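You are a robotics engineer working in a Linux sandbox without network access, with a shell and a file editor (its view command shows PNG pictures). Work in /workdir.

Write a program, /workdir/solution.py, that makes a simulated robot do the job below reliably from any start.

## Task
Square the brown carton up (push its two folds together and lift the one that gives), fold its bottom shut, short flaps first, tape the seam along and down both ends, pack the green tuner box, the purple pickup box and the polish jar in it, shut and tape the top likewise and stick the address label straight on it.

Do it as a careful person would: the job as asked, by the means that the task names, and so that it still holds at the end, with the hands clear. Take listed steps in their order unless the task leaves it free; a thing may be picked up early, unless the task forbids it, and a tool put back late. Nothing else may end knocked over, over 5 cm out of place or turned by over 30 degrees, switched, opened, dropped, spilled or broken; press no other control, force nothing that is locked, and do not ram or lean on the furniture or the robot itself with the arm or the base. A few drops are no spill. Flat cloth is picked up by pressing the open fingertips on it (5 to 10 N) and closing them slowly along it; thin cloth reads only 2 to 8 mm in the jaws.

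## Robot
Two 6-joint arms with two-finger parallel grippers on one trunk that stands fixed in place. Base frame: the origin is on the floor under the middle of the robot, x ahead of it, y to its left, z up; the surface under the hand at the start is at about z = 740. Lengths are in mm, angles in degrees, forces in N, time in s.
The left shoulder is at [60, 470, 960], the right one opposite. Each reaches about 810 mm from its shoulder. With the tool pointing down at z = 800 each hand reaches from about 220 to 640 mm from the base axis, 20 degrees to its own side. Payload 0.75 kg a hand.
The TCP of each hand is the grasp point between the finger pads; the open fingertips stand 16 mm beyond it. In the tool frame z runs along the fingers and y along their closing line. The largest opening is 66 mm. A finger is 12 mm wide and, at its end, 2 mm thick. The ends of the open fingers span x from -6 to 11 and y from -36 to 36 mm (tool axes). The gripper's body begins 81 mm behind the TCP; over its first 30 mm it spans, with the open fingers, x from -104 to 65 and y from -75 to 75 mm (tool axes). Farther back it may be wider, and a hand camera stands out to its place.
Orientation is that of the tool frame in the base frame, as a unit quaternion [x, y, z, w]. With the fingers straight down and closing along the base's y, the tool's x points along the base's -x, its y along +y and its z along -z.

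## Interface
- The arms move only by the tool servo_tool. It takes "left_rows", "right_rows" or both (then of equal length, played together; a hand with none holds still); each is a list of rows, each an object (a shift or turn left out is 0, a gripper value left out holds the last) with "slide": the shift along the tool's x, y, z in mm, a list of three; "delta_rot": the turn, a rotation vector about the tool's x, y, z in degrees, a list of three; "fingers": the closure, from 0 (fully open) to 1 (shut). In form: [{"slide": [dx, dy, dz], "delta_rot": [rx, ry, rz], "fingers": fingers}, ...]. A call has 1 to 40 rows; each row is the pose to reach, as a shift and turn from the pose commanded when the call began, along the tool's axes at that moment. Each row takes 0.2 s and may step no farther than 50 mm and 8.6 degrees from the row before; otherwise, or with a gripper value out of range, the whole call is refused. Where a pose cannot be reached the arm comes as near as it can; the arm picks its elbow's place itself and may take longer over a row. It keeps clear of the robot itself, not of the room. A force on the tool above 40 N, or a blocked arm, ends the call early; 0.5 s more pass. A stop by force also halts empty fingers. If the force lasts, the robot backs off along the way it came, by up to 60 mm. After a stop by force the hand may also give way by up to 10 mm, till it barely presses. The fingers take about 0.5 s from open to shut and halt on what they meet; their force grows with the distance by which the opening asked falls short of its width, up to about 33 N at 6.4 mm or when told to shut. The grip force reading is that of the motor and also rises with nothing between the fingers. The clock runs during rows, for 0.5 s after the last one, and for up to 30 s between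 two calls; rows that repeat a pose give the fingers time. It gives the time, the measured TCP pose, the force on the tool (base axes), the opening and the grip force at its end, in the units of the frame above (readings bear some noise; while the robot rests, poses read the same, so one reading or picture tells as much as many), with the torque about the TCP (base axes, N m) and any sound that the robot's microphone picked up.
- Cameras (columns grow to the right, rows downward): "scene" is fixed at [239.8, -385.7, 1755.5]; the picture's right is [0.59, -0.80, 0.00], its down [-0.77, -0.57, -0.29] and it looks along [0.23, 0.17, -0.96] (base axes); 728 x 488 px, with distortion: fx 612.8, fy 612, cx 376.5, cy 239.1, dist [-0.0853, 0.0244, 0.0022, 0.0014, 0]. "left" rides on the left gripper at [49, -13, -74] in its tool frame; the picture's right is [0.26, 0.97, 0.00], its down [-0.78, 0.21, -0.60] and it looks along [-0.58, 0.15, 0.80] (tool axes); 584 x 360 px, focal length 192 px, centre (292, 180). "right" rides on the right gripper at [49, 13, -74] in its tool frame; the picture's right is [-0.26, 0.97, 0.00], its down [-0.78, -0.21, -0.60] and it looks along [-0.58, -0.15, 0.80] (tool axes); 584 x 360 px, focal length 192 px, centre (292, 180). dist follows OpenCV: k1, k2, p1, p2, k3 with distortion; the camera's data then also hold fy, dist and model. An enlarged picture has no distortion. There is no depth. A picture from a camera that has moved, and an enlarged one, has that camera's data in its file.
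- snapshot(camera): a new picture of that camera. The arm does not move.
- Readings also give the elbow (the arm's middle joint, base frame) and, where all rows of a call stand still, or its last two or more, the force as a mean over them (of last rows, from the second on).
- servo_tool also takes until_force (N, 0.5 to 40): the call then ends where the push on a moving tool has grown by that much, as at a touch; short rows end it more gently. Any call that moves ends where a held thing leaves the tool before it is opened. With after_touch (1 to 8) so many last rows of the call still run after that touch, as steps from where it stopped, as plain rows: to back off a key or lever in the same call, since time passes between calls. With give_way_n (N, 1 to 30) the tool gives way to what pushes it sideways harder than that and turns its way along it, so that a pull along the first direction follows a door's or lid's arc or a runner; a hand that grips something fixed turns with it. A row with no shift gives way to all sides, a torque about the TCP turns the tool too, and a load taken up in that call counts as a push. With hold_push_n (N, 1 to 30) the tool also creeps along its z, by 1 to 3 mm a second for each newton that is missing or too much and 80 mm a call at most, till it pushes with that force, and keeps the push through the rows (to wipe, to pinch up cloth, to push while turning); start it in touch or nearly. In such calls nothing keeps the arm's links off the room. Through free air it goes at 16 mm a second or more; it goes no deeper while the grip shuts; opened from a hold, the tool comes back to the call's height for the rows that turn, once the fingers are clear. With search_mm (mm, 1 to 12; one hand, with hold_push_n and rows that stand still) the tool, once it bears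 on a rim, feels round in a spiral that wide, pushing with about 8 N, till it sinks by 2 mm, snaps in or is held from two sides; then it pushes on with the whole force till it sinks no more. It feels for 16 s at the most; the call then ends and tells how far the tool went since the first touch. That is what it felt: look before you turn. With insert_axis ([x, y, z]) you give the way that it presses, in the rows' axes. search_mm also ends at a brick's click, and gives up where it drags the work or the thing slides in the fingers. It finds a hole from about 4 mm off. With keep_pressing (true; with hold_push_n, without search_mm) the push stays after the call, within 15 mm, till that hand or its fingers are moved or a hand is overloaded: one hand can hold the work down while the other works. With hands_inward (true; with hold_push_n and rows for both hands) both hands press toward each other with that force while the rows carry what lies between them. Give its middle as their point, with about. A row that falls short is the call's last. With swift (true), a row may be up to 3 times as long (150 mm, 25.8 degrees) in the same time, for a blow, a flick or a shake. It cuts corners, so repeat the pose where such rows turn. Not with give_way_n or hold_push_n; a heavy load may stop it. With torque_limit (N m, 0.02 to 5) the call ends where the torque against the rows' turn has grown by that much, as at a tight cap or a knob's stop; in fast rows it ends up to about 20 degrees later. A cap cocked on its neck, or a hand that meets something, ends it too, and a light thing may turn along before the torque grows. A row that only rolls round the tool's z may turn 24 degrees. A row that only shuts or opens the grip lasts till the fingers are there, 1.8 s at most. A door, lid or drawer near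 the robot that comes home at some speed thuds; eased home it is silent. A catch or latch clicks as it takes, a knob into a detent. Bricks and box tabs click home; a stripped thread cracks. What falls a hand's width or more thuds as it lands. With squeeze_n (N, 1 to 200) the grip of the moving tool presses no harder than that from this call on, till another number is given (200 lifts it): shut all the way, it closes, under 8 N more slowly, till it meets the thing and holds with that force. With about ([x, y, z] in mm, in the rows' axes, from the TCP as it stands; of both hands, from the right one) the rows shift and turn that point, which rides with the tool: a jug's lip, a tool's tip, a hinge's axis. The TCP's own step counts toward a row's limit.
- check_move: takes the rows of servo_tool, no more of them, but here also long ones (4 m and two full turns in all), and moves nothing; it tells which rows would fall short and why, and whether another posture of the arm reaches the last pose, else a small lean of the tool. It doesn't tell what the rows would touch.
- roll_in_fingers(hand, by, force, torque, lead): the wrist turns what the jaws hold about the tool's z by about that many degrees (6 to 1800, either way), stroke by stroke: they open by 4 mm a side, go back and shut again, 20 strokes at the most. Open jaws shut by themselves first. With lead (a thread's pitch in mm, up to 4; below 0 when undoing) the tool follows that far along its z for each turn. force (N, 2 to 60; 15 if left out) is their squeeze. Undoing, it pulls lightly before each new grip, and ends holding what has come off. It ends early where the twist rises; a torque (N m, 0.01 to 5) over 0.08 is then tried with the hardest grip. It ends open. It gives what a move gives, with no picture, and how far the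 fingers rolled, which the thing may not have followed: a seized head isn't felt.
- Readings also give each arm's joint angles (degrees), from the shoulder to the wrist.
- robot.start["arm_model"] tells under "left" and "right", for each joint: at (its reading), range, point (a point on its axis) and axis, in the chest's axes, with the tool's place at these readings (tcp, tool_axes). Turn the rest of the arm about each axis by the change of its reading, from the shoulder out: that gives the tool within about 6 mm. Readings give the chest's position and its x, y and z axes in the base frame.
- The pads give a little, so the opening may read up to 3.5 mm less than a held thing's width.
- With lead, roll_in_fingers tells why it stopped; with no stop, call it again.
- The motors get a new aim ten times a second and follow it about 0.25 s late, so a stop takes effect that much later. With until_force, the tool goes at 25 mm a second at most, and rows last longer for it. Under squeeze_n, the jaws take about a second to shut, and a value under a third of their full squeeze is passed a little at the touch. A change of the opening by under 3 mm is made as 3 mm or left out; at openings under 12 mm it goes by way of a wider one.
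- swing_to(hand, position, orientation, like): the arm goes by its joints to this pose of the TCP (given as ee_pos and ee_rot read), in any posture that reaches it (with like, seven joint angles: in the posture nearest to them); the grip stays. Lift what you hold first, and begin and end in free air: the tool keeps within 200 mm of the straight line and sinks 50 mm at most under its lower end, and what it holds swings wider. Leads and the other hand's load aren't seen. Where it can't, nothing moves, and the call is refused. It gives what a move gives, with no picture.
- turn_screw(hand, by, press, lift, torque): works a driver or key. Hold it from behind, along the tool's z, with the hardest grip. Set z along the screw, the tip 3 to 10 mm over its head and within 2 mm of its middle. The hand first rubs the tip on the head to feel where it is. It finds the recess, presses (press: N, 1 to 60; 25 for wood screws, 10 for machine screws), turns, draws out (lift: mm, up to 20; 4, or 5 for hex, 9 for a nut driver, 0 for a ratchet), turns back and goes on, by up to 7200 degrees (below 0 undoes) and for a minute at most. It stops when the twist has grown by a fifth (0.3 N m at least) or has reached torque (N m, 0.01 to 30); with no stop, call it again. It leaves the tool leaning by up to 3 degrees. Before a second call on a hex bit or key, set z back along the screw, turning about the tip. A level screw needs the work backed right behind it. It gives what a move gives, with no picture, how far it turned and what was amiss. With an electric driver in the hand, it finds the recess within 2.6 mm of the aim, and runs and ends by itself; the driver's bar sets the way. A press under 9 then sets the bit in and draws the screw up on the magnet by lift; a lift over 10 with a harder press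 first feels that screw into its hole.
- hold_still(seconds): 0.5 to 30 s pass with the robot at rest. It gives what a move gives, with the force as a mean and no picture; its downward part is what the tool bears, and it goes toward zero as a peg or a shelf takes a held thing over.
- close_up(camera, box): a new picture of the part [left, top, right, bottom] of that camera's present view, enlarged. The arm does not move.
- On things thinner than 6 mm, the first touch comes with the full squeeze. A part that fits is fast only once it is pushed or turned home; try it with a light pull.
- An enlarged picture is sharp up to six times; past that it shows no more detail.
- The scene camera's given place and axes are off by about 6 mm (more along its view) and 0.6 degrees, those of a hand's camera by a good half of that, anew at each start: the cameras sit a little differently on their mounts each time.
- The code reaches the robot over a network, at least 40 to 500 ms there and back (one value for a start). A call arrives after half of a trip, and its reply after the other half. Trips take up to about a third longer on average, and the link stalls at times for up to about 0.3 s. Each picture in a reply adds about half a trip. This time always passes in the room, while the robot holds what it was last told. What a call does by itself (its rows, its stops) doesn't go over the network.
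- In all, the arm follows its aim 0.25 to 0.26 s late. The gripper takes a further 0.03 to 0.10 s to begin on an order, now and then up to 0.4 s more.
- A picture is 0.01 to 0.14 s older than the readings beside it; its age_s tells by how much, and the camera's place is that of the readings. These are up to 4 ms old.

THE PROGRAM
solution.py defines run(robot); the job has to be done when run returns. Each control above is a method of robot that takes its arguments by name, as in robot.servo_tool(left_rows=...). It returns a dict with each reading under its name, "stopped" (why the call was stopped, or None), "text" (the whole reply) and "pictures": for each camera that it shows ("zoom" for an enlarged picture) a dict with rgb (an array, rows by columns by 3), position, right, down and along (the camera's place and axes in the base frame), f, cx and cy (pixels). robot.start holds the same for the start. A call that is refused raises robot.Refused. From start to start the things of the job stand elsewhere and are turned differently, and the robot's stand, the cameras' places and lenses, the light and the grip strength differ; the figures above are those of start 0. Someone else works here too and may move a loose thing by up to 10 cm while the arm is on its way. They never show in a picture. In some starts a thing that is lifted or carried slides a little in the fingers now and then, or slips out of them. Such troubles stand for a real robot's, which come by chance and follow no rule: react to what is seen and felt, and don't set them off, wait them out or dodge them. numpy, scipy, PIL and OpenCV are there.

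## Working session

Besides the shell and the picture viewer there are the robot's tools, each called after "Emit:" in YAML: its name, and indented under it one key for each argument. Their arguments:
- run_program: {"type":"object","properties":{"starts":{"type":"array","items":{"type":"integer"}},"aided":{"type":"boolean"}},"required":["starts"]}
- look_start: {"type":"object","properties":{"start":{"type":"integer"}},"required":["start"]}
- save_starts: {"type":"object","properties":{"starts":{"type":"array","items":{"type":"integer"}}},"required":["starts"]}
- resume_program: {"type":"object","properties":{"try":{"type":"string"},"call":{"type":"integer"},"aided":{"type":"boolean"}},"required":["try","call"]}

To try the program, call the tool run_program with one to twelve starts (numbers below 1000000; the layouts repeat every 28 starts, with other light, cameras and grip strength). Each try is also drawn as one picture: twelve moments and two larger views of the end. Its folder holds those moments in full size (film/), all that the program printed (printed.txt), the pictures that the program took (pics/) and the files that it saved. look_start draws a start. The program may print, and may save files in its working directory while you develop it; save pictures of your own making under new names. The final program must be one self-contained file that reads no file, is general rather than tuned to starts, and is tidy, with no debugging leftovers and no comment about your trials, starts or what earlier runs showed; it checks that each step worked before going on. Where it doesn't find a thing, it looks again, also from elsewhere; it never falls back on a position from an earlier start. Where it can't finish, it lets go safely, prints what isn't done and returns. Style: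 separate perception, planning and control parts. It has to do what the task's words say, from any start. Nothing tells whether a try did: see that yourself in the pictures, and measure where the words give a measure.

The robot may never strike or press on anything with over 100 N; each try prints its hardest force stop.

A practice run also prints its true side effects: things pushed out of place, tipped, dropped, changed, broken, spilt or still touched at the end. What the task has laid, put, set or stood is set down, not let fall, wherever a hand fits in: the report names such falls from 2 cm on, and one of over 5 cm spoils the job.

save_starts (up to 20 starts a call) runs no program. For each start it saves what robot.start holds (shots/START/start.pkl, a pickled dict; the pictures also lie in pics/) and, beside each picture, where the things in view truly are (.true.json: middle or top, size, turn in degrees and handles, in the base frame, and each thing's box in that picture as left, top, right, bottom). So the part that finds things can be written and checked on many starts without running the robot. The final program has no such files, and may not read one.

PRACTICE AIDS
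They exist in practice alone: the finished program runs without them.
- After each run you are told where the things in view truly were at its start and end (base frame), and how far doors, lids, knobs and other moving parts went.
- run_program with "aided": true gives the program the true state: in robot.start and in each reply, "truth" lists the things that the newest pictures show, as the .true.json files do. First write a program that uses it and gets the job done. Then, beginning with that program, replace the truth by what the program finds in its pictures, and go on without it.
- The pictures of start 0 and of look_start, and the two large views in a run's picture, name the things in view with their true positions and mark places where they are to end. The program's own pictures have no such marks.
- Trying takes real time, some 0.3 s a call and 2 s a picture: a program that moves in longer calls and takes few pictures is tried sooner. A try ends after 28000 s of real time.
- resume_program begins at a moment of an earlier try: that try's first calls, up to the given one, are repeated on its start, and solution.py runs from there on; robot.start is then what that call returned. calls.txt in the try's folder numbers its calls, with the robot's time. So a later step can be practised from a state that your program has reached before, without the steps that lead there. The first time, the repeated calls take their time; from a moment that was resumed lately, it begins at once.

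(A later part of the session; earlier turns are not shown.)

Emit:
run_program:
  starts: [269,273,275,277,278,279,283,288,293,300,290,295]
  aided: true

```text
start 269: the program ran to its end; ended at 525 s after 312 calls; force stops 0; side effects: pc pickup is still touched; pc tuners is still touched; pc polish is still touched; picture: runs/108_start269/film.png
truly, at the start (base frame, mm): brown carton middle [484.0, -185.0, 742.0], turned -91.0 degrees; green tuner box middle [493.0, 34.0, 757.0], turned -144.0 degrees; brown carton inside top [440.0, -184.0, 828.0], turned -91.0 degrees; purple pickup box middle [368.0, 47.0, 759.0], turned 74.0 degrees; polish jar middle [376.0, 154.0, 761.0], turned -52.0 degrees; address label middle [585.0, 106.0, 815.0], turned -91.0 degrees; brown carton back bottom flap middle [387.0, -353.0, 752.0], turned to 0.0 degrees (shut 90.0, open 0.0); brown carton back wall middle [481.0, -354.0, 752.0], turned to 178.0 degrees (shut 90.0, open 0.0); brown carton right bottom flap middle [391.0, -388.0, 745.0], turned to -0.0 degrees (shut 90.0, open 0.0); brown carton front bottom flap middle [391.0, -183.0, 742.0], turned to 0.0 degrees (shut 90.0, open 0.0); brown carton left bottom flap middle [395.0, -148.0, 749.0], turned to 0.0 degrees (shut 90.0, open 0.0); brown carton back top flap middle [575.0, -356.0, 752.0], turned to 0.0 degrees (shut 90.0, open 0.0); brown carton left wall middle [485.0, -149.0, 749.0], turned to 2.0 degrees (shut 90.0, open 0.0); brown carton front top flap middle [578.0, -186.0, 742.0], turned to 0.0 degrees (shut 90.0, open 0.0); brown carton left top flap middle [575.0, -151.0, 749.0], turned to 0.0 degrees (shut 90.0, open 0.0); red tape gun middle [487.0, -597.0, 769.0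], turned 7.0 degrees
truly, at the end (base frame, mm): brown carton middle [295.0, -225.0, 876.0], turned -64.0 degrees; green tuner box middle [11.0, 79.0, 850.0], turned 3.0 degrees; brown carton inside top [373.0, -187.0, 921.0], turned -64.0 degrees; purple pickup box middle [8.0, -83.0, 852.0], turned 0.0 degrees; polish jar middle [9.0, -3.0, 854.0], turned -69.0 degrees; address label middle [585.0, 106.0, 815.0], turned -91.0 degrees; brown carton back bottom flap middle [410.0, -163.0, 927.0], turned to 90.3 degrees (shut 90.0, open 0.0); brown carton left bottom flap middle [339.0, -113.0, 923.0], turned to 90.0 degrees (shut 90.0, open 0.0); brown carton back wall middle [448.0, -144.0, 876.0], turned to 88.2 degrees (shut 90.0, open 0.0); brown carton front bottom flap middle [333.0, -206.0, 927.0], turned to 90.2 degrees (shut 90.0, open 0.0); brown carton left wall middle [319.0, -75.0, 876.0], turned to 91.8 degrees (shut 90.0, open 0.0); brown carton back top flap middle [447.0, -145.0, 783.0], turned to 1.9 degrees (shut 90.0, open 0.0); brown carton left top flap middle [319.0, -75.0, 787.0], turned to 0.8 degrees (shut 90.0, open 0.0); brown carton front top flap middle [294.0, -225.0, 783.0], turned to -0.4 degrees (shut 90.0, open 0.0); red tape gun middle [359.0, -587.0, 781.0], turned -8.0 degrees; label feeder middle [645.0, 105.0, 777.0], turned -91.0 degrees
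truly, parts that move: brown carton back bottom flap turns from 90 (shut) to 0 (open) degrees: 0 at the start, -2.2 to 90.3 on the way, 90.3 at the end; brown carton back wall turns from 90 (shut) to 0 (open) degrees: 178 at the start, 45 to 178 on the way, 88.2 at the end; brown carton right bottom flap turns from 90 (shut) to 0 (open) degrees: -0 at the start, -2.6 to 113.9 on the way, 90 at the end; brown carton front bottom flap turns from 90 (shut) to 0 (open) degrees: 0 at the start, -0.9 to 90.3 on the way, 90.2 at the end; brown carton left bottom flap turns from 90 (shut) to 0 (open) degrees: 0 at the start, 0 to 110.5 on the way, 90 at the end; brown carton back top flap turns from 90 (shut) to 0 (open) degrees: 0 at the start, -0.8 to 3.2 on the way, 1.9 at the end; brown carton left wall turns from 90 (shut) to 0 (open) degrees: 2 at the start, 2 to 135 on the way, 91.8 at the end; brown carton front top flap turns from 90 (shut) to 0 (open) degrees: 0 at the start, -1.7 to 12.2 on the way, -0.4 at the end
FAILED tape Trouble('the tape gun is not to be seen')

start 273: the program ran to its end; ended at 1100 s after 626 calls; force stops 0; side effects: none; picture: runs/108_start273/film.png
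truly, at the start (base frame, mm): brown carton middle [484.0, -165.0, 742.0], turned -70.0 degrees; green tuner box middle [520.0, 271.0, 757.0], turned -155.0 degrees; brown carton inside top [442.0, -181.0, 828.0], turned -70.0 degrees; purple pickup box middle [496.0, 108.0, 759.0], turned 64.0 degrees; polish jar middle [405.0, 271.0, 761.0], turned -81.0 degrees; address label middle [583.0, 112.0, 815.0], turned -75.0 degrees; brown carton left bottom flap middle [387.0, -163.0, 749.0], turned to 0.0 degrees (shut 90.0, open 0.0); brown carton front bottom flap middle [396.0, -197.0, 742.0], turned to 0.0 degrees (shut 90.0, open 0.0); label feeder middle [641.0, 128.0, 777.0], turned -75.0 degrees; brown carton left wall middle [472.0, -132.0, 749.0], turned to 2.0 degrees (shut 90.0, open 0.0); brown carton left top flap middle [557.0, -102.0, 749.0], turned to 0.0 degrees (shut 90.0, open 0.0); brown carton back bottom flap middle [453.0, -357.0, 752.0], turned to 0.0 degrees (shut 90.0, open 0.0); brown carton front top flap middle [572.0, -134.0, 742.0], turned to 0.0 degrees (shut 90.0, open 0.0)
truly, at the end (base frame, mm): brown carton middle [503.0, -165.0, 792.0], turned -56.0 degrees; address label middle [460.0, -177.0, 845.0], turned -150.0 degrees; brown carton left top flap middle [388.0, -148.0, 839.0], turned to 90.0 degrees (shut 90.0, open 0.0); brown carton right top flap middle [474.0, -280.0, 839.0], turned to 90.0 degrees (shut 90.0, open 0.0); brown carton left wall middle [364.0, -113.0, 792.0], turned to 89.0 degrees (shut 90.0, open 0.0); brown carton back top flap middle [396.0, -240.0, 843.0], turned to 90.0 degrees (shut 90.0, open 0.0); brown carton front top flap middle [467.0, -189.0, 843.0], turned to 90.2 degrees (shut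 90.0, open 0.0); brown carton right wall middle [499.0, -316.0, 792.0], turned to 89.0 degrees (shut 90.0, open 0.0); brown carton back wall middle [360.0, -264.0, 792.0], turned to 91.0 degrees (shut 90.0, open 0.0); label feeder middle [641.0, 128.0, 777.0], turned -75.0 degrees; red tape gun middle [598.0, -501.0, 769.0], turned 3.0 degrees; brown carton back bottom flap middle [396.0, -240.0, 742.0], turned to 90.0 degrees (shut 90.0, open 0.0)
truly, parts that move: brown carton left bottom flap turns from 90 (shut) to 0 (open) degrees: 0 at the start, -0.9 to 114.3 on the way, 89.7 at the end; brown carton front bottom flap turns from 90 (shut) to 0 (open) degrees: 0 at the start, -1.4 to 90.3 on the way, 90 at the end; brown carton left wall turns from 90 (shut) to 0 (open) degrees: 2 at the start, 2 to 135 on the way, 89 at the end; brown carton left top flap turns from 90 (shut) to 0 (open) degrees: 0 at the start, -1.2 to 102.5 on the way, 90 at the end; brown carton back bottom flap turns from 90 (shut) to 0 (open) degrees: 0 at the start, -1.4 to 90.3 on the way, 90 at the end; brown carton front top flap turns from 90 (shut) to 0 (open) degrees: 0 at the start, -1.2 to 90.3 on the way, 90.2 at the end; brown carton right bottom flap turns from 90 (shut) to 0 (open) degrees: -0 at the start, -1.6 to 114.2 on the way, 89.7 at the end; brown carton right wall turns from 90 (shut) to 0 (open) degrees: 2 at the start, 2 to 135 on the way, 89 at the end

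start 275: the program ran to its end; ended at 1059 s after 628 calls; force stops 0; side effects: none; picture: runs/108_start275/film.png
truly, at the start (base frame, mm): brown carton middle [435.0, -151.0, 742.0], turned -84.0 degrees; green tuner box middle [439.0, 233.0, 757.0], turned 155.0 degrees; brown carton inside top [390.0, -155.0, 828.0], turned -84.0 degrees; purple pickup box middle [309.0, 180.0, 759.0], turned -63.0 degrees; polish jar middle [425.0, 60.0, 761.0], turned 28.0 degrees; address label middle [550.0, 112.0, 815.0], turned -63.0 degrees; brown carton front bottom flap middle [341.0, -160.0, 742.0], turned to 0.0 degrees (shut 90.0, open 0.0); brown carton left bottom flap middle [342.0, -125.0, 749.0], turned to 0.0 degrees (shut 90.0, open 0.0); brown carton back bottom flap middle [359.0, -329.0, 752.0], turned to 0.0 degrees (shut 90.0, open 0.0); brown carton left wall middle [431.0, -116.0, 749.0], turned to 2.0 degrees (shut 90.0, open 0.0); brown carton back wall middle [452.0, -320.0, 752.0], turned to 178.0 degrees (shut 90.0, open 0.0); brown carton right bottom flap middle [366.0, -364.0, 745.0], turned to -0.0 degrees (shut 90.0, open 0.0); brown carton right wall middle [455.0, -355.0, 745.0], turned to 2.0 degrees (shut 90.0, open 0.0); brown carton front top flap middle [528.0, -141.0, 742.0], turned to 0.0 degrees (shut 90.0, open 0.0); brown carton left top flap middle [521.0, -107.0, 749.0], turned to 0.0 degrees (shut 90.0, open 0.0); brown carton back top flap middle [545.0, -310.0, 752.0], turned to 0.0 degrees (shut 90.0, open 0.0)
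truly, at the end (base frame, mm): brown carton middle [494.0, -155.0, 792.0], turned -50.0 degrees; address label middle [455.0, -175.0, 845.0], turned -144.0 degrees; brown carton left top flap middle [378.0, -151.0, 839.0], turned to 90.0 degrees (shut 90.0, open 0.0); brown carton right top flap middle [478.0, -272.0, 839.0], turned to 90.0 degrees (shut 90.0, open 0.0); brown carton back top flap middle [396.0, -241.0, 843.0], turned to 90.0 degrees (shut 90.0, open 0.0); brown carton left wall middle [350.0, -118.0, 792.0], turned to 89.0 degrees (shut 90.0, open 0.0); red tape gun middle [519.0, -550.0, 769.0], turned 25.0 degrees; brown carton front top flap middle [461.0, -183.0, 843.0], turned to 90.3 degrees (shut 90.0, open 0.0); brown carton right wall middle [506.0, -305.0, 792.0], turned to 89.0 degrees (shut 90.0, open 0.0); brown carton back wall middle [362.0, -268.0, 792.0], turned to 91.0 degrees (shut 90.0, open 0.0); label feeder middle [603.0, 139.0, 777.0], turned -63.0 degrees; brown carton right bottom flap middle [478.0, -272.0, 745.0], turned to 89.7 degrees (shut 90.0, open 0.0); brown carton back bottom flap middle [396.0, -241.0, 742.0], turned to 90.0 degrees (shut 90.0, open 0.0)
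truly, parts that move: brown carton front bottom flap turns from 90 (shut) to 0 (open) degrees: 0 at the start, -1.3 to 90.3 on the way, 90 at the end; brown carton left bottom flap turns from 90 (shut) to 0 (open) degrees: 0 at the start, -1.7 to 127.1 on the way, 89.7 at the end; brown carton back bottom flap turns from 90 (shut) to 0 (open) degrees: 0 at the start, -1.4 to 90.3 on the way, 90 at the end; brown carton left wall turns from 90 (shut) to 0 (open) degrees: 2 at the start, 2 to 135 on the way, 89 at the end; brown carton back wall turns from 90 (shut) to 0 (open) degrees: 178 at the start, 45 to 178 on the way, 91 at the end; brown carton right bottom flap turns from 90 (shut) to 0 (open) degrees: -0 at the start, -0.3 to 107.9 on the way, 89.7 at the end; brown carton right wall turns from 90 (shut) to 0 (open) degrees: 2 at the start, 2 to 135 on the way, 89 at the end; brown carton front top flap turns from 90 (shut) to 0 (open) degrees: 0 at the start, -0.4 to 90.3 on the way, 90.3 at the end

start 277: the program ran to its end; ended at 1096 s after 630 calls; force stops 0; side effects: none; picture: runs/108_start277/film.png
truly, at the start (base frame, mm): green tuner box middle [443.0, 90.0, 757.0], turned -86.0 degrees; brown carton inside top [400.0, -115.0, 828.0], turned -90.0 degrees; purple pickup box middle [315.0, 140.0, 759.0], turned -128.0 degrees; polish jar middle [330.0, 276.0, 761.0], turned -111.0 degrees; address label middle [516.0, 125.0, 815.0], turned -90.0 degrees; brown carton left bottom flap middle [355.0, -80.0, 749.0], turned to 0.0 degrees (shut 90.0, open 0.0); brown carton front bottom flap middle [351.0, -115.0, 742.0], turned to 0.0 degrees (shut 90.0, open 0.0); brown carton left wall middle [445.0, -80.0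, 749.0], turned to 2.0 degrees (shut 90.0, open 0.0); brown carton back bottom flap middle [351.0, -285.0, 752.0], turned to 0.0 degrees (shut 90.0, open 0.0); brown carton back wall middle [445.0, -285.0, 752.0], turned to 178.0 degrees (shut 90.0, open 0.0); brown carton left top flap middle [535.0, -80.0, 749.0], turned to 0.0 degrees (shut 90.0, open 0.0); brown carton front top flap middle [539.0, -115.0, 742.0], turned to 0.0 degrees (shut 90.0, open 0.0); brown carton back top flap middle [539.0, -285.0, 752.0], turned to 0.0 degrees (shut 90.0, open 0.0); label feeder middle [576.0, 125.0, 777.0], turned -90.0 degrees
truly, at the end (base frame, mm): brown carton middle [503.0, -155.0, 792.0], turned -55.0 degrees; address label middle [455.0, -168.0, 845.0], turned -147.0 degrees; brown carton left top flap middle [384.0, -139.0, 839.0], turned to 90.0 degrees (shut 90.0, open 0.0); brown carton right top flap middle [476.0, -266.0, 839.0], turned to 90.0 degrees (shut 90.0, open 0.0); red tape gun middle [489.0, -542.0, 769.0], turned 8.0 degrees; brown carton left wall middle [361.0, -102.0, 792.0], turned to 92.0 degrees (shut 90.0, open 0.0); brown carton back top flap middle [393.0, -225.0, 843.0], turned to 90.0 degrees (shut 90.0, open 0.0); brown carton right wall middle [499.0, -303.0, 792.0], turned to 92.0 degrees (shut 90.0, open 0.0); label feeder middle [576.0, 125.0, 777.0], turned -90.0 degrees; brown carton front top flap middle [468.0, -180.0, 843.0], turned to 90.2 degrees (shut 90.0, open 0.0); brown carton back wall middle [357.0, -249.0, 792.0], turned to 88.0 degrees (shut 90.0, open 0.0)
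truly, parts that move: brown carton left bottom flap turns from 90 (shut) to 0 (open) degrees: 0 at the start, 0 to 109.1 on the way, 89.7 at the end; brown carton front bottom flap turns from 90 (shut) to 0 (open) degrees: 0 at the start, -0.4 to 90.3 on the way, 90 at the end; brown carton left wall turns from 90 (shut) to 0 (open) degrees: 2 at the start, 2 to 135 on the way, 92 at the end; brown carton back bottom flap turns from 90 (shut) to 0 (open) degrees: 0 at the start, -1.6 to 90.3 on the way, 90 at the end; brown carton back wall turns from 90 (shut) to 0 (open) degrees: 178 at the start, 45 to 178 on the way, 88 at the end; brown carton left top flap turns from 90 (shut) to 0 (open) degrees: 0 at the start, 0 to 100.9 on the way, 90 at the end; brown carton front top flap turns from 90 (shut) to 0 (open) degrees: 0 at the start, -1.4 to 90.3 on the way, 90.2 at the end; brown carton back top flap turns from 90 (shut) to 0 (open) degrees: 0 at the start, -0.4 to 90.3 on the way, 90 at the end

start 278: the program ran to its end; ended at 1127 s after 661 calls; force stops 0; side effects: none; picture: runs/108_start278/film.png
truly, at the start (base frame, mm): green tuner box middle [521.0, -6.0, 757.0], turned -76.0 degrees; brown carton inside top [461.0, -242.0, 828.0], turned -103.0 degrees; purple pickup box middle [413.0, 15.0, 759.0], turned -91.0 degrees; polish jar middle [426.0, 179.0, 761.0], turned -40.0 degrees; address label middle [577.0, 8.0, 815.0], turned -87.0 degrees; brown carton back bottom flap middle [375.0, -396.0, 752.0], turned to 0.0 degrees (shut 90.0, open 0.0); brown carton back wall middle [466.0, -417.0, 752.0], turned to 178.0 degrees (shut 90.0, open 0.0); brown carton front bottom flap middle [413.0, -231.0, 742.0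], turned to 0.0 degrees (shut 90.0, open 0.0); brown carton left bottom flap middle [425.0, -197.0, 749.0], turned to 0.0 degrees (shut 90.0, open 0.0); brown carton left wall middle [513.0, -218.0, 749.0], turned to 2.0 degrees (shut 90.0, open 0.0); brown carton back top flap middle [558.0, -439.0, 752.0], turned to 0.0 degrees (shut 90.0, open 0.0); brown carton front top flap middle [596.0, -273.0, 742.0], turned to 0.0 degrees (shut 90.0, open 0.0); brown carton left top flap middle [600.0, -238.0, 749.0], turned to 0.0 degrees (shut 90.0, open 0.0); label feeder middle [637.0, 11.0, 777.0], turned -87.0 degrees; red tape gun middle [489.0, -666.0, 769.0], turned 3.0 degrees
truly, at the end (base frame, mm): brown carton middle [498.0, -161.0, 792.0], turned -55.0 degrees; address label middle [451.0, -173.0, 845.0], turned -147.0 degrees; brown carton left top flap middle [379.0, -145.0, 839.0], turned to 90.0 degrees (shut 90.0, open 0.0); brown carton right top flap middle [472.0, -272.0, 839.0], turned to 90.0 degrees (shut 90.0, open 0.0); brown carton left wall middle [356.0, -109.0, 792.0], turned to 91.9 degrees (shut 90.0, open 0.0); brown carton back top flap middle [388.0, -231.0, 843.0], turned to 90.0 degrees (shut 90.0, open 0.0); brown carton right wall middle [495.0, -309.0, 792.0], turned to 91.9 degrees (shut 90.0, open 0.0); brown carton front top flap middle [463.0, -186.0, 843.0], turned to 90.3 degrees (shut 90.0, open 0.0); brown carton back wall middle [353.0, -256.0, 792.0], turned to 88.1 degrees (shut 90.0, open 0.0); red tape gun middle [506.0, -675.0, 769.0], turned -1.0 degrees; label feeder middle [637.0, 11.0, 777.0], turned -87.0 degrees
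truly, parts that move: brown carton back bottom flap turns from 90 (shut) to 0 (open) degrees: 0 at the start, -1.4 to 90.3 on the way, 90 at the end; brown carton back wall turns from 90 (shut) to 0 (open) degrees: 178 at the start, 45 to 178 on the way, 88.1 at the end; brown carton front bottom flap turns from 90 (shut) to 0 (open) degrees: 0 at the start, -1.5 to 90.3 on the way, 90 at the end; brown carton left bottom flap turns from 90 (shut) to 0 (open) degrees: 0 at the start, -1 to 113.4 on the way, 89.7 at the end; brown carton left wall turns from 90 (shut) to 0 (open) degrees: 2 at the start, 2 to 135 on the way, 91.9 at the end; brown carton back top flap turns from 90 (shut) to 0 (open) degrees: 0 at the start, -0.6 to 90.3 on the way, 90 at the end; brown carton front top flap turns from 90 (shut) to 0 (open) degrees: 0 at the start, -0.9 to 90.3 on the way, 90.3 at the end; brown carton left top flap turns from 90 (shut) to 0 (open) degrees: 0 at the start, -1.3 to 102.5 on the way, 90 at the end

start 279: the program ran to its end; ended at 1071 s after 619 calls; force stops 0; side effects: none; picture: runs/108_start279/film.png
truly, at the start (base frame, mm): brown carton middle [479.0, -93.0, 742.0], turned -74.0 degrees; green tuner box middle [395.0, 132.0, 757.0], turned -89.0 degrees; brown carton inside top [436.0, -105.0, 828.0], turned -74.0 degrees; purple pickup box middle [302.0, 194.0, 759.0], turned -170.0 degrees; polish jar middle [410.0, 317.0, 761.0], turned -13.0 degrees; address label middle [472.0, 205.0, 815.0], turned -103.0 degrees; brown carton left bottom flap middle [383.0, -84.0, 749.0], turned to 0.0 degrees (shut 90.0, open 0.0); brown carton front bottom flap middle [388.0, -119.0, 742.0], turned to 0.0 degrees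 (shut 90.0, open 0.0); brown carton left wall middle [469.0, -59.0, 749.0], turned to 2.0 degrees (shut 90.0, open 0.0); brown carton back bottom flap middle [434.0, -282.0, 752.0], turned to 0.0 degrees (shut 90.0, open 0.0); brown carton left top flap middle [556.0, -35.0, 749.0], turned to 0.0 degrees (shut 90.0, open 0.0); brown carton front top flap middle [569.0, -68.0, 742.0], turned to 0.0 degrees (shut 90.0, open 0.0); brown carton back wall middle [525.0, -257.0, 752.0], turned to 178.0 degrees (shut 90.0, open 0.0); label feeder middle [531.0, 192.0, 777.0], turned -103.0 degrees; brown carton right bottom flap middle [448.0, -315.0, 745.0], turned to -0.0 degrees (shut 90.0, open 0.0); brown carton right wall middle [534.0, -291.0, 745.0], turned to 2.0 degrees (shut 90.0, open 0.0)
truly, at the end (base frame, mm): brown carton middle [507.0, -160.0, 792.0], turned -56.0 degrees; address label middle [469.0, -184.0, 845.0], turned -146.0 degrees; brown carton left top flap middle [389.0, -143.0, 839.0], turned to 90.0 degrees (shut 90.0, open 0.0); brown carton right top flap middle [479.0, -272.0, 839.0], turned to 90.0 degrees (shut 90.0, open 0.0); brown carton left wall middle [365.0, -107.0, 792.0], turned to 91.0 degrees (shut 90.0, open 0.0); red tape gun middle [519.0, -491.0, 769.0], turned 16.0 degrees; label feeder middle [531.0, 192.0, 777.0], turned -103.0 degrees; brown carton back top flap middle [397.0, -231.0, 843.0], turned to 90.0 degrees (shut 90.0, open 0.0); brown carton front top flap middle [471.0, -184.0, 843.0], turned to 90.2 degrees (shut 90.0, open 0.0); brown carton right wall middle [503.0, -308.0, 792.0], turned to 91.0 degrees (shut 90.0, open 0.0); brown carton back wall middle [362.0, -255.0, 792.0], turned to 89.0 degrees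 (shut 90.0, open 0.0); brown carton right bottom flap middle [479.0, -272.0, 745.0], turned to 89.7 degrees (shut 90.0, open 0.0); brown carton back bottom flap middle [397.0, -231.0, 742.0], turned to 90.0 degrees (shut 90.0, open 0.0); brown carton front bottom flap middle [471.0, -184.0, 742.0], turned to 90.0 degrees (shut 90.0, open 0.0)
truly, parts that move: brown carton left bottom flap turns from 90 (shut) to 0 (open) degrees: 0 at the start, -0.5 to 113.7 on the way, 89.7 at the end; brown carton front bottom flap turns from 90 (shut) to 0 (open) degrees: 0 at the start, -2.2 to 90.3 on the way, 90 at the end; brown carton left wall turns from 90 (shut) to 0 (open) degrees: 2 at the start, 2 to 135 on the way, 91 at the end; brown carton back bottom flap turns from 90 (shut) to 0 (open) degrees: 0 at the start, -1.7 to 90.3 on the way, 90 at the end; brown carton left top flap turns from 90 (shut) to 0 (open) degrees: 0 at the start, -0.9 to 102.5 on the way, 90 at the end; brown carton front top flap turns from 90 (shut) to 0 (open) degrees: 0 at the start, -1.6 to 90.3 on the way, 90.2 at the end; brown carton back wall turns from 90 (shut) to 0 (open) degrees: 178 at the start, 45 to 178 on the way, 89 at the end; brown carton right bottom flap turns from 90 (shut) to 0 (open) degrees: -0 at the start, -1.1 to 107.7 on the way, 89.7 at the end

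start 283: the program ran to its end; ended at 522 s after 287 calls; force stops 0; side effects: parts carton back bottom is still touched; pc pickup is still touched; pc tuners is still touched; pc polish is still touched; picture: runs/108_start283/film.png
truly, at the start (base frame, mm): green tuner box middle [468.0, 282.0, 757.0], turned 149.0 degrees; brown carton inside top [410.0, -222.0, 828.0], turned -81.0 degrees; purple pickup box middle [445.0, 6.0, 759.0], turned -87.0 degrees; polish jar middle [442.0, 155.0, 761.0], turned -9.0 degrees; address label middle [507.0, 64.0, 815.0], turned -72.0 degrees; brown carton left bottom flap middle [360.0, -194.0, 749.0], turned to 0.0 degrees (shut 90.0, open 0.0); brown carton front bottom flap middle [362.0, -229.0, 742.0], turned to 0.0 degrees (shut 90.0, open 0.0); brown carton left wall middle [449.0, -180.0, 749.0], turned to 2.0 degrees (shut 90.0, open 0.0); brown carton back bottom flap middle [387.0, -397.0, 752.0], turned to 0.0 degrees (shut 90.0, open 0.0); brown carton left top flap middle [538.0, -167.0, 749.0], turned to 0.0 degrees (shut 90.0, open 0.0); brown carton front top flap middle [547.0, -201.0, 742.0], turned to 0.0 degrees (shut 90.0, open 0.0); brown carton back wall middle [480.0, -383.0, 752.0], turned to 178.0 degrees (shut 90.0, open 0.0); brown carton right bottom flap middle [396.0, -431.0, 745.0], turned to -0.0 degrees (shut 90.0, open 0.0); brown carton right wall middle [485.0, -418.0, 745.0], turned to 2.0 degrees (shut 90.0, open 0.0); brown carton back top flap middle [573.0, -369.0, 752.0], turned to 0.0 degrees (shut 90.0, open 0.0); label feeder middle [564.0, 83.0, 777.0], turned -72.0 degrees
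truly, at the end (base frame, mm): brown carton middle [443.0, -398.0, 1105.0], turned -23.0 degrees; green tuner box middle [4.0, -83.0, 850.0], turned -179.0 degrees; brown carton inside top [378.0, -325.0, 1107.0], turned -23.0 degrees; address label middle [507.0, 64.0, 815.0], turned -72.0 degrees; brown carton right bottom flap middle [374.0, -327.0, 1187.0], turned to 86.2 degrees (shut 90.0, open 0.0); brown carton back bottom flap middle [316.0, -271.0, 1111.0], turned to 25.2 degrees (shut 90.0, open 0.0); brown carton right wall middle [423.0, -315.0, 1229.0], turned to 89.0 degrees (shut 90.0, open 0.0); brown carton front bottom flap middle [358.0, -388.0, 1106.0], turned to 46.9 degrees (shut 90.0, open 0.0); brown carton back wall middle [398.0, -230.0, 1110.0], turned to 91.0 degrees (shut 90.0, open 0.0); brown carton left bottom flap middle [373.0, -326.0, 1029.0], turned to 87.9 degrees (shut 90.0, open 0.0); brown carton right top flap middle [510.0, -291.0, 1227.0], turned to 1.2 degrees (shut 90.0, open 0.0); brown carton back top flap middle [490.0, -210.0, 1108.0], turned to 5.7 degrees (shut 90.0, open 0.0); brown carton left wall middle [418.0, -313.0, 985.0], turned to 89.0 degrees (shut 90.0, open 0.0); brown carton left top flap middle [505.0, -289.0, 983.0], turned to -1.5 degrees (shut 90.0, open 0.0); brown carton front top flap middle [534.0, -374.0, 1103.0], turned to -0.6 degrees (shut 90.0, open 0.0); label feeder middle [564.0, 83.0, 777.0], turned -72.0 degrees
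truly, parts that move: brown carton left bottom flap turns from 90 (shut) to 0 (open) degrees: 0 at the start, -0.8 to 115.9 on the way, 87.9 at the end; brown carton front bottom flap turns from 90 (shut) to 0 (open) degrees: 0 at the start, -8 to 90.1 on the way, 46.9 at the end; brown carton left wall turns from 90 (shut) to 0 (open) degrees: 2 at the start, 2 to 135 on the way, 89 at the end; brown carton back bottom flap turns from 90 (shut) to 0 (open) degrees: 0 at the start, -1.6 to 67.7 on the way, 25.2 at the end; brown carton left top flap turns from 90 (shut) to 0 (open) degrees: 0 at the start, -2.6 to 2.9 on the way, -1.5 at the end; brown carton front top flap turns from 90 (shut) to 0 (open) degrees: 0 at the start, -4.7 to 5 on the way, -0.6 at the end; brown carton back wall turns from 90 (shut) to 0 (open) degrees: 178 at the start, 45 to 178 on the way, 91 at the end; brown carton right bottom flap turns from 90 (shut) to 0 (open) degrees: -0 at the start, -1.1 to 108.6 on the way, 86.2 at the end
FAILED tape Trouble('the carton is not to be seen')

start 288: the program ran to its end; ended at 1181 s after 626 calls; force stops 0; side effects: none; picture: runs/108_start288/film.png
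truly, at the start (base frame, mm): brown carton middle [509.0, -140.0, 742.0], turned -95.0 degrees; green tuner box middle [472.0, 218.0, 757.0], turned 71.0 degrees; brown carton inside top [465.0, -136.0, 828.0], turned -95.0 degrees; purple pickup box middle [409.0, 39.0, 759.0], turned 17.0 degrees; polish jar middle [367.0, 316.0, 761.0], turned -13.0 degrees; address label middle [566.0, 125.0, 815.0], turned -90.0 degrees; brown carton left bottom flap middle [422.0, -98.0, 749.0], turned to 0.0 degrees (shut 90.0, open 0.0); brown carton front bottom flap middle [416.0, -132.0, 742.0], turned to 0.0 degrees (shut 90.0, open 0.0); brown carton left wall middle [512.0, -105.0, 749.0], turned to 2.0 degrees (shut 90.0, open 0.0); brown carton back bottom flap middle [402.0, -302.0, 752.0], turned to 0.0 degrees (shut 90.0, open 0.0); brown carton back wall middle [495.0, -309.0, 752.0], turned to 178.0 degrees (shut 90.0, open 0.0); brown carton left top flap middle [602.0, -112.0, 749.0], turned to 0.0 degrees (shut 90.0, open 0.0); brown carton front top flap middle [603.0, -148.0, 742.0], turned to 0.0 degrees (shut 90.0, open 0.0); label feeder middle [626.0, 125.0, 777.0], turned -90.0 degrees; brown carton back top flap middle [589.0, -317.0, 752.0], turned to 0.0 degrees (shut 90.0, open 0.0)
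truly, at the end (base frame, mm): brown carton middle [501.0, -168.0, 792.0], turned -56.0 degrees; address label middle [451.0, -180.0, 845.0], turned -150.0 degrees; brown carton left top flap middle [383.0, -149.0, 839.0], turned to 90.0 degrees (shut 90.0, open 0.0); brown carton right top flap middle [472.0, -279.0, 839.0], turned to 90.0 degrees (shut 90.0, open 0.0); brown carton left wall middle [360.0, -113.0, 792.0], turned to 91.1 degrees (shut 90.0, open 0.0); brown carton back top flap middle [390.0, -237.0, 843.0], turned to 90.0 degrees (shut 90.0, open 0.0); brown carton front top flap middle [465.0, -192.0, 843.0], turned to 90.3 degrees (shut 90.0, open 0.0); brown carton right wall middle [495.0, -316.0, 792.0], turned to 91.1 degrees (shut 90.0, open 0.0); red tape gun middle [533.0, -541.0, 769.0], turned 5.0 degrees; brown carton back wall middle [354.0, -261.0, 792.0], turned to 88.9 degrees (shut 90.0, open 0.0); label feeder middle [626.0, 125.0, 777.0], turned -90.0 degrees
truly, parts that move: brown carton left bottom flap turns from 90 (shut) to 0 (open) degrees: 0 at the start, -2.5 to 113.9 on the way, 89.7 at the end; brown carton front bottom flap turns from 90 (shut) to 0 (open) degrees: 0 at the start, -2.6 to 90.3 on the way, 90 at the end; brown carton left wall turns from 90 (shut) to 0 (open) degrees: 2 at the start, 2 to 135 on the way, 91.1 at the end; brown carton back bottom flap turns from 90 (shut) to 0 (open) degrees: 0 at the start, -2.1 to 90.3 on the way, 90 at the end; brown carton back wall turns from 90 (shut) to 0 (open) degrees: 178 at the start, 45 to 178 on the way, 88.9 at the end; brown carton left top flap turns from 90 (shut) to 0 (open) degrees: 0 at the start, 0 to 102.5 on the way, 90 at the end; brown carton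 front top flap turns from 90 (shut) to 0 (open) degrees: 0 at the start, -2.2 to 90.3 on the way, 90.3 at the end; brown carton back top flap turns from 90 (shut) to 0 (open) degrees: 0 at the start, -0.4 to 90.3 on the way, 90 at the end

start 293: the program ran to its end; ended at 1048 s after 627 calls; force stops 0; side effects: none; picture: runs/108_start293/film.png
truly, at the start (base frame, mm): brown carton middle [494.0, -43.0, 742.0], turned -85.0 degrees; green tuner box middle [425.0, 165.0, 757.0], turned 52.0 degrees; brown carton inside top [450.0, -47.0, 828.0], turned -85.0 degrees; purple pickup box middle [307.0, 127.0, 759.0], turned 66.0 degrees; polish jar middle [347.0, 282.0, 761.0], turned -156.0 degrees; address label middle [538.0, 212.0, 815.0], turned -116.0 degrees; label feeder middle [592.0, 185.0, 777.0], turned -116.0 degrees; brown carton left bottom flap middle [402.0, -16.0, 749.0], turned to 0.0 degrees (shut 90.0, open 0.0); brown carton left wall middle [491.0, -8.0, 749.0], turned to 2.0 degrees (shut 90.0, open 0.0); brown carton front bottom flap middle [401.0, -52.0, 742.0], turned to 0.0 degrees (shut 90.0, open 0.0); brown carton left top flap middle [581.0, 0.0, 749.0], turned to 0.0 degrees (shut 90.0, open 0.0); brown carton back bottom flap middle [416.0, -221.0, 752.0], turned to 0.0 degrees (shut 90.0, open 0.0); brown carton right bottom flap middle [423.0, -256.0, 745.0], turned to -0.0 degrees (shut 90.0, open 0.0); brown carton front top flap middle [588.0, -35.0, 742.0], turned to 0.0 degrees (shut 90.0, open 0.0); brown carton back wall middle [510.0, -212.0, 752.0], turned to 178.0 degrees (shut 90.0, open 0.0)
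truly, at the end (base frame, mm): brown carton middle [501.0, -167.0, 792.0], turned -55.0 degrees; address label middle [453.0, -180.0, 845.0], turned -148.0 degrees; brown carton left top flap middle [382.0, -151.0, 839.0], turned to 90.0 degrees (shut 90.0, open 0.0); brown carton right top flap middle [474.0, -278.0, 839.0], turned to 90.0 degrees (shut 90.0, open 0.0); brown carton left wall middle [359.0, -114.0, 792.0], turned to 91.8 degrees (shut 90.0, open 0.0); brown carton back top flap middle [391.0, -237.0, 843.0], turned to 90.0 degrees (shut 90.0, open 0.0); brown carton right wall middle [497.0, -315.0, 792.0], turned to 91.8 degrees (shut 90.0, open 0.0); brown carton front top flap middle [465.0, -192.0, 843.0], turned to 90.2 degrees (shut 90.0, open 0.0); red tape gun middle [544.0, -485.0, 769.0], turned 15.0 degrees; brown carton back wall middle [355.0, -262.0, 792.0], turned to 88.2 degrees (shut 90.0, open 0.0); label feeder middle [592.0, 185.0, 777.0], turned -116.0 degrees; brown carton back bottom flap middle [391.0, -237.0, 742.0], turned to 90.0 degrees (shut 90.0, open 0.0)
truly, parts that move: brown carton left bottom flap turns from 90 (shut) to 0 (open) degrees: 0 at the start, 0 to 118.1 on the way, 89.7 at the end; brown carton left wall turns from 90 (shut) to 0 (open) degrees: 2 at the start, 2 to 135 on the way, 91.8 at the end; brown carton front bottom flap turns from 90 (shut) to 0 (open) degrees: 0 at the start, -0.3 to 90.3 on the way, 90 at the end; brown carton left top flap turns from 90 (shut) to 0 (open) degrees: 0 at the start, 0 to 102.5 on the way, 90 at the end; brown carton back bottom flap turns from 90 (shut) to 0 (open) degrees: 0 at the start, -1.9 to 90.3 on the way, 90 at the end; brown carton right bottom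 flap turns from 90 (shut) to 0 (open) degrees: -0 at the start, -2.2 to 104.5 on the way, 89.7 at the end; brown carton front top flap turns from 90 (shut) to 0 (open) degrees: 0 at the start, -2.5 to 90.3 on the way, 90.2 at the end; brown carton back wall turns from 90 (shut) to 0 (open) degrees: 178 at the start, 45 to 178 on the way, 88.2 at the end

start 300: the program ran to its end; ended at 1160 s after 650 calls; force stops 0; side effects: none; picture: runs/108_start300/film.png
truly, at the start (base frame, mm): green tuner box middle [429.0, 22.0, 757.0], turned 112.0 degrees; brown carton inside top [433.0, -271.0, 828.0], turned -78.0 degrees; purple pickup box middle [557.0, 158.0, 759.0], turned -62.0 degrees; polish jar middle [394.0, 188.0, 761.0], turned -71.0 degrees; address label middle [573.0, 7.0, 815.0], turned -88.0 degrees; brown carton left bottom flap middle [381.0, -246.0, 749.0], turned to 0.0 degrees (shut 90.0, open 0.0); brown carton front bottom flap middle [385.0, -281.0, 742.0], turned to 0.0 degrees (shut 90.0, open 0.0); brown carton left wall middle [469.0, -227.0, 749.0], turned to 2.0 degrees (shut 90.0, open 0.0); brown carton left top flap middle [557.0, -208.0, 749.0], turned to 0.0 degrees (shut 90.0, open 0.0); brown carton front top flap middle [568.0, -242.0, 742.0], turned to 0.0 degrees (shut 90.0, open 0.0); brown carton back bottom flap middle [420.0, -447.0, 752.0], turned to 0.0 degrees (shut 90.0, open 0.0); brown carton back wall middle [512.0, -428.0, 752.0], turned to 178.0 degrees (shut 90.0, open 0.0); brown carton right bottom flap middle [432.0, -481.0, 745.0], turned to -0.0 degrees (shut 90.0, open 0.0); brown carton right wall middle [520.0, -462.0, 745.0], turned to 2.0 degrees (shut 90.0, open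 0.0); brown carton back top flap middle [604.0, -408.0, 752.0], turned to 0.0 degrees (shut 90.0, open 0.0)
truly, at the end (base frame, mm): brown carton middle [498.0, -156.0, 792.0], turned -55.0 degrees; address label middle [452.0, -170.0, 845.0], turned -149.0 degrees; brown carton left top flap middle [380.0, -139.0, 839.0], turned to 90.0 degrees (shut 90.0, open 0.0); brown carton right top flap middle [471.0, -267.0, 839.0], turned to 90.0 degrees (shut 90.0, open 0.0); brown carton left wall middle [356.0, -103.0, 792.0], turned to 91.6 degrees (shut 90.0, open 0.0); brown carton back top flap middle [388.0, -226.0, 843.0], turned to 90.0 degrees (shut 90.0, open 0.0); brown carton front top flap middle [463.0, -180.0, 843.0], turned to 90.3 degrees (shut 90.0, open 0.0); brown carton right wall middle [495.0, -303.0, 792.0], turned to 91.6 degrees (shut 90.0, open 0.0); brown carton back wall middle [353.0, -250.0, 792.0], turned to 88.4 degrees (shut 90.0, open 0.0); label feeder middle [633.0, 9.0, 777.0], turned -88.0 degrees; red tape gun middle [558.0, -640.0, 769.0], turned 3.0 degrees; brown carton back bottom flap middle [388.0, -226.0, 742.0], turned to 90.0 degrees (shut 90.0, open 0.0)
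truly, parts that move: brown carton left bottom flap turns from 90 (shut) to 0 (open) degrees: 0 at the start, -0.9 to 116 on the way, 89.7 at the end; brown carton front bottom flap turns from 90 (shut) to 0 (open) degrees: 0 at the start, -1.5 to 90.3 on the way, 90 at the end; brown carton left wall turns from 90 (shut) to 0 (open) degrees: 2 at the start, 2 to 135 on the way, 91.6 at the end; brown carton left top flap turns from 90 (shut) to 0 (open) degrees: 0 at the start, -1.4 to 102.5 on the way, 90 at the end; brown carton front top flap turns from 90 (shut) to 0 (open) degrees: 0 at the start, -1.4 to 90.3 on the way, 90.3 at the end; brown carton back bottom flap turns from 90 (shut) to 0 (open) degrees: 0 at the start, -1.2 to 90.3 on the way, 90 at the end; brown carton back wall turns from 90 (shut) to 0 (open) degrees: 178 at the start, 45 to 178 on the way, 88.4 at the end; brown carton right bottom flap turns from 90 (shut) to 0 (open) degrees: -0 at the start, -1.5 to 103.8 on the way, 89.7 at the end

start 290: the program ran to its end; ended at 1125 s after 649 calls; force stops 0; side effects: none; picture: runs/108_start290/film.png
truly, at the start (base frame, mm): green tuner box middle [531.0, 81.0, 757.0], turned -4.0 degrees; brown carton inside top [385.0, -173.0, 828.0], turned -72.0 degrees; purple pickup box middle [401.0, 140.0, 759.0], turned 166.0 degrees; polish jar middle [440.0, 247.0, 761.0], turned 124.0 degrees; address label middle [507.0, 205.0, 815.0], turned -96.0 degrees; brown carton left bottom flap middle [331.0, -154.0, 749.0], turned to 0.0 degrees (shut 90.0, open 0.0); brown carton front bottom flap middle [338.0, -189.0, 742.0], turned to 0.0 degrees (shut 90.0, open 0.0); brown carton left wall middle [416.0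, -126.0, 749.0], turned to 2.0 degrees (shut 90.0, open 0.0); brown carton left top flap middle [502.0, -98.0, 749.0], turned to 0.0 degrees (shut 90.0, open 0.0); brown carton front top flap middle [517.0, -130.0, 742.0], turned to 0.0 degrees (shut 90.0, open 0.0); brown carton back bottom flap middle [392.0, -350.0, 752.0], turned to 0.0 degrees (shut 90.0, open 0.0); brown carton back wall middle [481.0, -320.0, 752.0], turned to 178.0 degrees (shut 90.0, open 0.0)
truly, at the end (base frame, mm): brown carton middle [503.0, -158.0, 792.0], turned -55.0 degrees; address label middle [468.0, -179.0, 845.0], turned -145.0 degrees; brown carton left top flap middle [384.0, -142.0, 839.0], turned to 90.0 degrees (shut 90.0, open 0.0); brown carton right top flap middle [477.0, -270.0, 839.0], turned to 90.0 degrees (shut 90.0, open 0.0); brown carton left wall middle [361.0, -106.0, 792.0], turned to 91.6 degrees (shut 90.0, open 0.0); brown carton back top flap middle [394.0, -229.0, 843.0], turned to 90.0 degrees (shut 90.0, open 0.0); brown carton front top flap middle [468.0, -183.0, 843.0], turned to 90.2 degrees (shut 90.0, open 0.0); red tape gun middle [541.0, -489.0, 769.0], turned -23.0 degrees; brown carton right wall middle [501.0, -306.0, 792.0], turned to 91.6 degrees (shut 90.0, open 0.0); brown carton back wall middle [358.0, -254.0, 792.0], turned to 88.4 degrees (shut 90.0, open 0.0); label feeder middle [567.0, 199.0, 777.0], turned -96.0 degrees; brown carton back bottom flap middle [394.0, -229.0, 742.0], turned to 90.0 degrees (shut 90.0, open 0.0)
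truly, parts that move: brown carton left bottom flap turns from 90 (shut) to 0 (open) degrees: 0 at the start, 0 to 111.4 on the way, 89.7 at the end; brown carton front bottom flap turns from 90 (shut) to 0 (open) degrees: 0 at the start, -0.9 to 90.3 on the way, 90 at the end; brown carton left wall turns from 90 (shut) to 0 (open) degrees: 2 at the start, 2 to 135 on the way, 91.6 at the end; brown carton left top flap turns from 90 (shut) to 0 (open) degrees: 0 at the start, 0 to 102.5 on the way, 90 at the end; brown carton front top flap turns from 90 (shut) to 0 (open) degrees: 0 at the start, -1.8 to 90.3 on the way, 90.2 at the end; brown carton back bottom flap turns from 90 (shut) to 0 (open) degrees: 0 at the start, -1.8 to 90.3 on the way, 90 at the end; brown carton back wall turns from 90 (shut) to 0 (open) degrees: 178 at the start, 45 to 178 on the way, 88.4 at the end; brown carton right bottom flap turns from 90 (shut) to 0 (open) degrees: -0 at the start, -3.3 to 111.5 on the way, 89.7 at the end

start 295: the program ran to its end; ended at 1057 s after 605 calls; force stops 0; side effects: none; picture: runs/108_start295/film.png
truly, at the start (base frame, mm): brown carton middle [414.0, -246.0, 742.0], turned -96.0 degrees; green tuner box middle [419.0, 111.0, 757.0], turned 177.0 degrees; brown carton inside top [370.0, -242.0, 828.0], turned -96.0 degrees; purple pickup box middle [357.0, 2.0, 759.0], turned -67.0 degrees; polish jar middle [462.0, 228.0, 761.0], turned -57.0 degrees; address label middle [528.0, 30.0, 815.0], turned -75.0 degrees; brown carton left bottom flap middle [328.0, -203.0, 749.0], turned to 0.0 degrees (shut 90.0, open 0.0); brown carton left wall middle [418.0, -211.0, 749.0], turned to 2.0 degrees (shut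 90.0, open 0.0); brown carton front bottom flap middle [321.0, -237.0, 742.0], turned to 0.0 degrees (shut 90.0, open 0.0); brown carton left top flap middle [507.0, -220.0, 749.0], turned to 0.0 degrees (shut 90.0, open 0.0); brown carton front top flap middle [508.0, -255.0, 742.0], turned to 0.0 degrees (shut 90.0, open 0.0); brown carton back bottom flap middle [304.0, -406.0, 752.0], turned to 0.0 degrees (shut 90.0, open 0.0); label feeder middle [586.0, 45.0, 777.0], turned -75.0 degrees; brown carton back wall middle [398.0, -415.0, 752.0], turned to 178.0 degrees (shut 90.0, open 0.0); brown carton right bottom flap middle [305.0, -442.0, 745.0], turned to -0.0 degrees (shut 90.0, open 0.0); brown carton back top flap middle [491.0, -424.0, 752.0], turned to 0.0 degrees (shut 90.0, open 0.0)
truly, at the end (base frame, mm): brown carton middle [508.0, -165.0, 792.0], turned -56.0 degrees; address label middle [461.0, -176.0, 845.0], turned -148.0 degrees; brown carton left top flap middle [389.0, -147.0, 839.0], turned to 90.0 degrees (shut 90.0, open 0.0); brown carton right top flap middle [480.0, -275.0, 839.0], turned to 90.0 degrees (shut 90.0, open 0.0); brown carton left wall middle [366.0, -111.0, 792.0], turned to 92.1 degrees (shut 90.0, open 0.0); brown carton back top flap middle [397.0, -234.0, 843.0], turned to 90.0 degrees (shut 90.0, open 0.0); brown carton front top flap middle [472.0, -189.0, 843.0], turned to 90.3 degrees (shut 90.0, open 0.0); brown carton right wall middle [503.0, -312.0, 792.0], turned to 92.1 degrees (shut 90.0, open 0.0); label feeder middle [586.0, 45.0, 777.0], turned -75.0 degrees; brown carton back wall middle [361.0, -258.0, 792.0], turned to 87.9 degrees (shut 90.0, open 0.0); red tape gun middle [504.0, -681.0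, 769.0], turned -11.0 degrees; brown carton back bottom flap middle [397.0, -234.0, 742.0], turned to 90.0 degrees (shut 90.0, open 0.0)
truly, parts that move: brown carton left bottom flap turns from 90 (shut) to 0 (open) degrees: 0 at the start, -0.9 to 112.3 on the way, 89.7 at the end; brown carton left wall turns from 90 (shut) to 0 (open) degrees: 2 at the start, 2 to 135 on the way, 92.1 at the end; brown carton front bottom flap turns from 90 (shut) to 0 (open) degrees: 0 at the start, -0.9 to 90.3 on the way, 90 at the end; brown carton left top flap turns from 90 (shut) to 0 (open) degrees: 0 at the start, -0.3 to 102.5 on the way, 90 at the end; brown carton front top flap turns from 90 (shut) to 0 (open) degrees: 0 at the start, -1.6 to 90.3 on the way, 90.3 at the end; brown carton back bottom flap turns from 90 (shut) to 0 (open) degrees: 0 at the start, -2.1 to 90.3 on the way, 90 at the end; brown carton back wall turns from 90 (shut) to 0 (open) degrees: 178 at the start, 45 to 178 on the way, 87.9 at the end; brown carton right bottom flap turns from 90 (shut) to 0 (open) degrees: -0 at the start, -2 to 107.1 on the way, 89.7 at the end
```

```bash
cd /workdir; grep -H "DRAWN\|!\|LOST\|BLOCKED\|FAILED" runs/108_start*/log.txt | cut -c10-200; tail -32 runs/108_start269/log.txt | cut -c1-200
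```

```text
start269/log.txt:   !287 stopped in row 3 (right hand): the held thing left the tool; the commanded pose is now the measured one < travel carry return_gun lay_tape
start269/log.txt:  LOST tape gun 516,-606,1006
start269/log.txt:FAILED tape #311 Trouble('the tape gun is not to be seen') look_for:1793 < see:1806 < pick_gun:2359 < return_gun:2392 < lay_tape:2530
start283/log.txt:DRAWN green tuner box 480,278,147 -> 514,255,148 err 12,-8,-1
start283/log.txt:DRAWN purple pickup box 453,3,92 -> 413,5,91 err 6,-5,-2
start283/log.txt:FAILED tape #286 Trouble('the carton is not to be seen') see_carton:1957 < see:2816 < tape:2535 < run:2786
start290/log.txt:DRAWN green tuner box 529,83,-4 -> 482,48,-3 err 0,-8,1
start290/log.txt:DRAWN purple pickup box 400,141,168 -> 370,160,167 err 0,2,1
start290/log.txt:   !317 stopped in row 8 (right hand): the held thing left the tool; the commanded pose is now the measured one < carry return_gun
start290/log.txt:  LOST tape gun 496,-514,814
start300/log.txt:DRAWN green tuner box 435,25,112 -> 452,54,113 err 7,2,1
start300/log.txt:DRAWN purple pickup box 564,162,118 -> 589,217,114 err 6,2,1
     ~  C 294,-225,876 y-64.0 t90; wall 91; Blrfb 90,-,90,90; Tlrfb 0,0,0,2
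  gun #271 U0 53,1,16 phi -5 lag -4,-1,3 w 22 rip
   follow #274 0.90 367,-182,26,92,90,89,90,89 err -5,1,0,0
  gun #275 U0 120,1,10 phi 49 lag -4,-2,0 w 22 rip rip
  gun #276 U0 124,1,10 phi 49 lag -4,-2,0 w 22
  gun #277 U0 131,2,8 phi 48 lag -6,-3,1 w 22
  gun #278 U0 138,3,0 phi 47 lag -7,-3,7 w 22
  gun #279 U-1 144,-2,-7 phi 56 lag -1,0,-4 w 22
  gun #280 U-1 137,-1,-12 phi 59 lag 2,1,-5 w 22 rip
  gun #281 U-1 134,-1,-49 phi 56 lag 2,2,2 w 22 rip
  gun #282 U-1 135,-2,-51 phi 44 lag 1,2,4 w 22 snap
plan reach the tape gun 0 0.0
plan lay the tape gun d 42 0.1
   !287 stopped in row 3 (right hand): the held thing left the tool; the commanded pose is now the measured one < travel carry return_gun lay_tape
   locate #291 tape gun False 127,1,16
   locate #292 tape gun False 127,1,16
   locate #294 tape gun False 127,1,16
   locate #295 tape gun False 127,1,16
  LOST tape gun 516,-606,1006
plan reach the tape gun -10 1.3
   locate #299 tape gun False 11,-36,-25
   locate #301 tape gun False 11,-36,-25
   locate #302 tape gun False 11,-36,-25
   locate #304 tape gun False 11,-36,-25
   locate #305 tape gun False 11,-36,-25
   locate #307 tape gun False 11,-36,-25
   locate #308 tape gun False 11,-36,-25
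   locate #310 tape gun False 11,-36,-25
   locate #311 tape gun False 11,-36,-25
FAILED tape #311 Trouble('the tape gun is not to be seen') look_for:1793 < see:1806 < pick_gun:2359 < return_gun:2392 < lay_tape:2530
     ~ end C 295,-225,876 y-64.0 t90; wall 91; Blrfb 90,-,90,90; Tlrfb 0,-,0,1
[end] #312 t=524 | L 411,-130,996 lag 2,0,-9 F 0,-1,0 w 0 q 46,54,34,55,64,-71 | R 332,-602,1155 lag 0,0,2 F -8,5,-10 w 53
```

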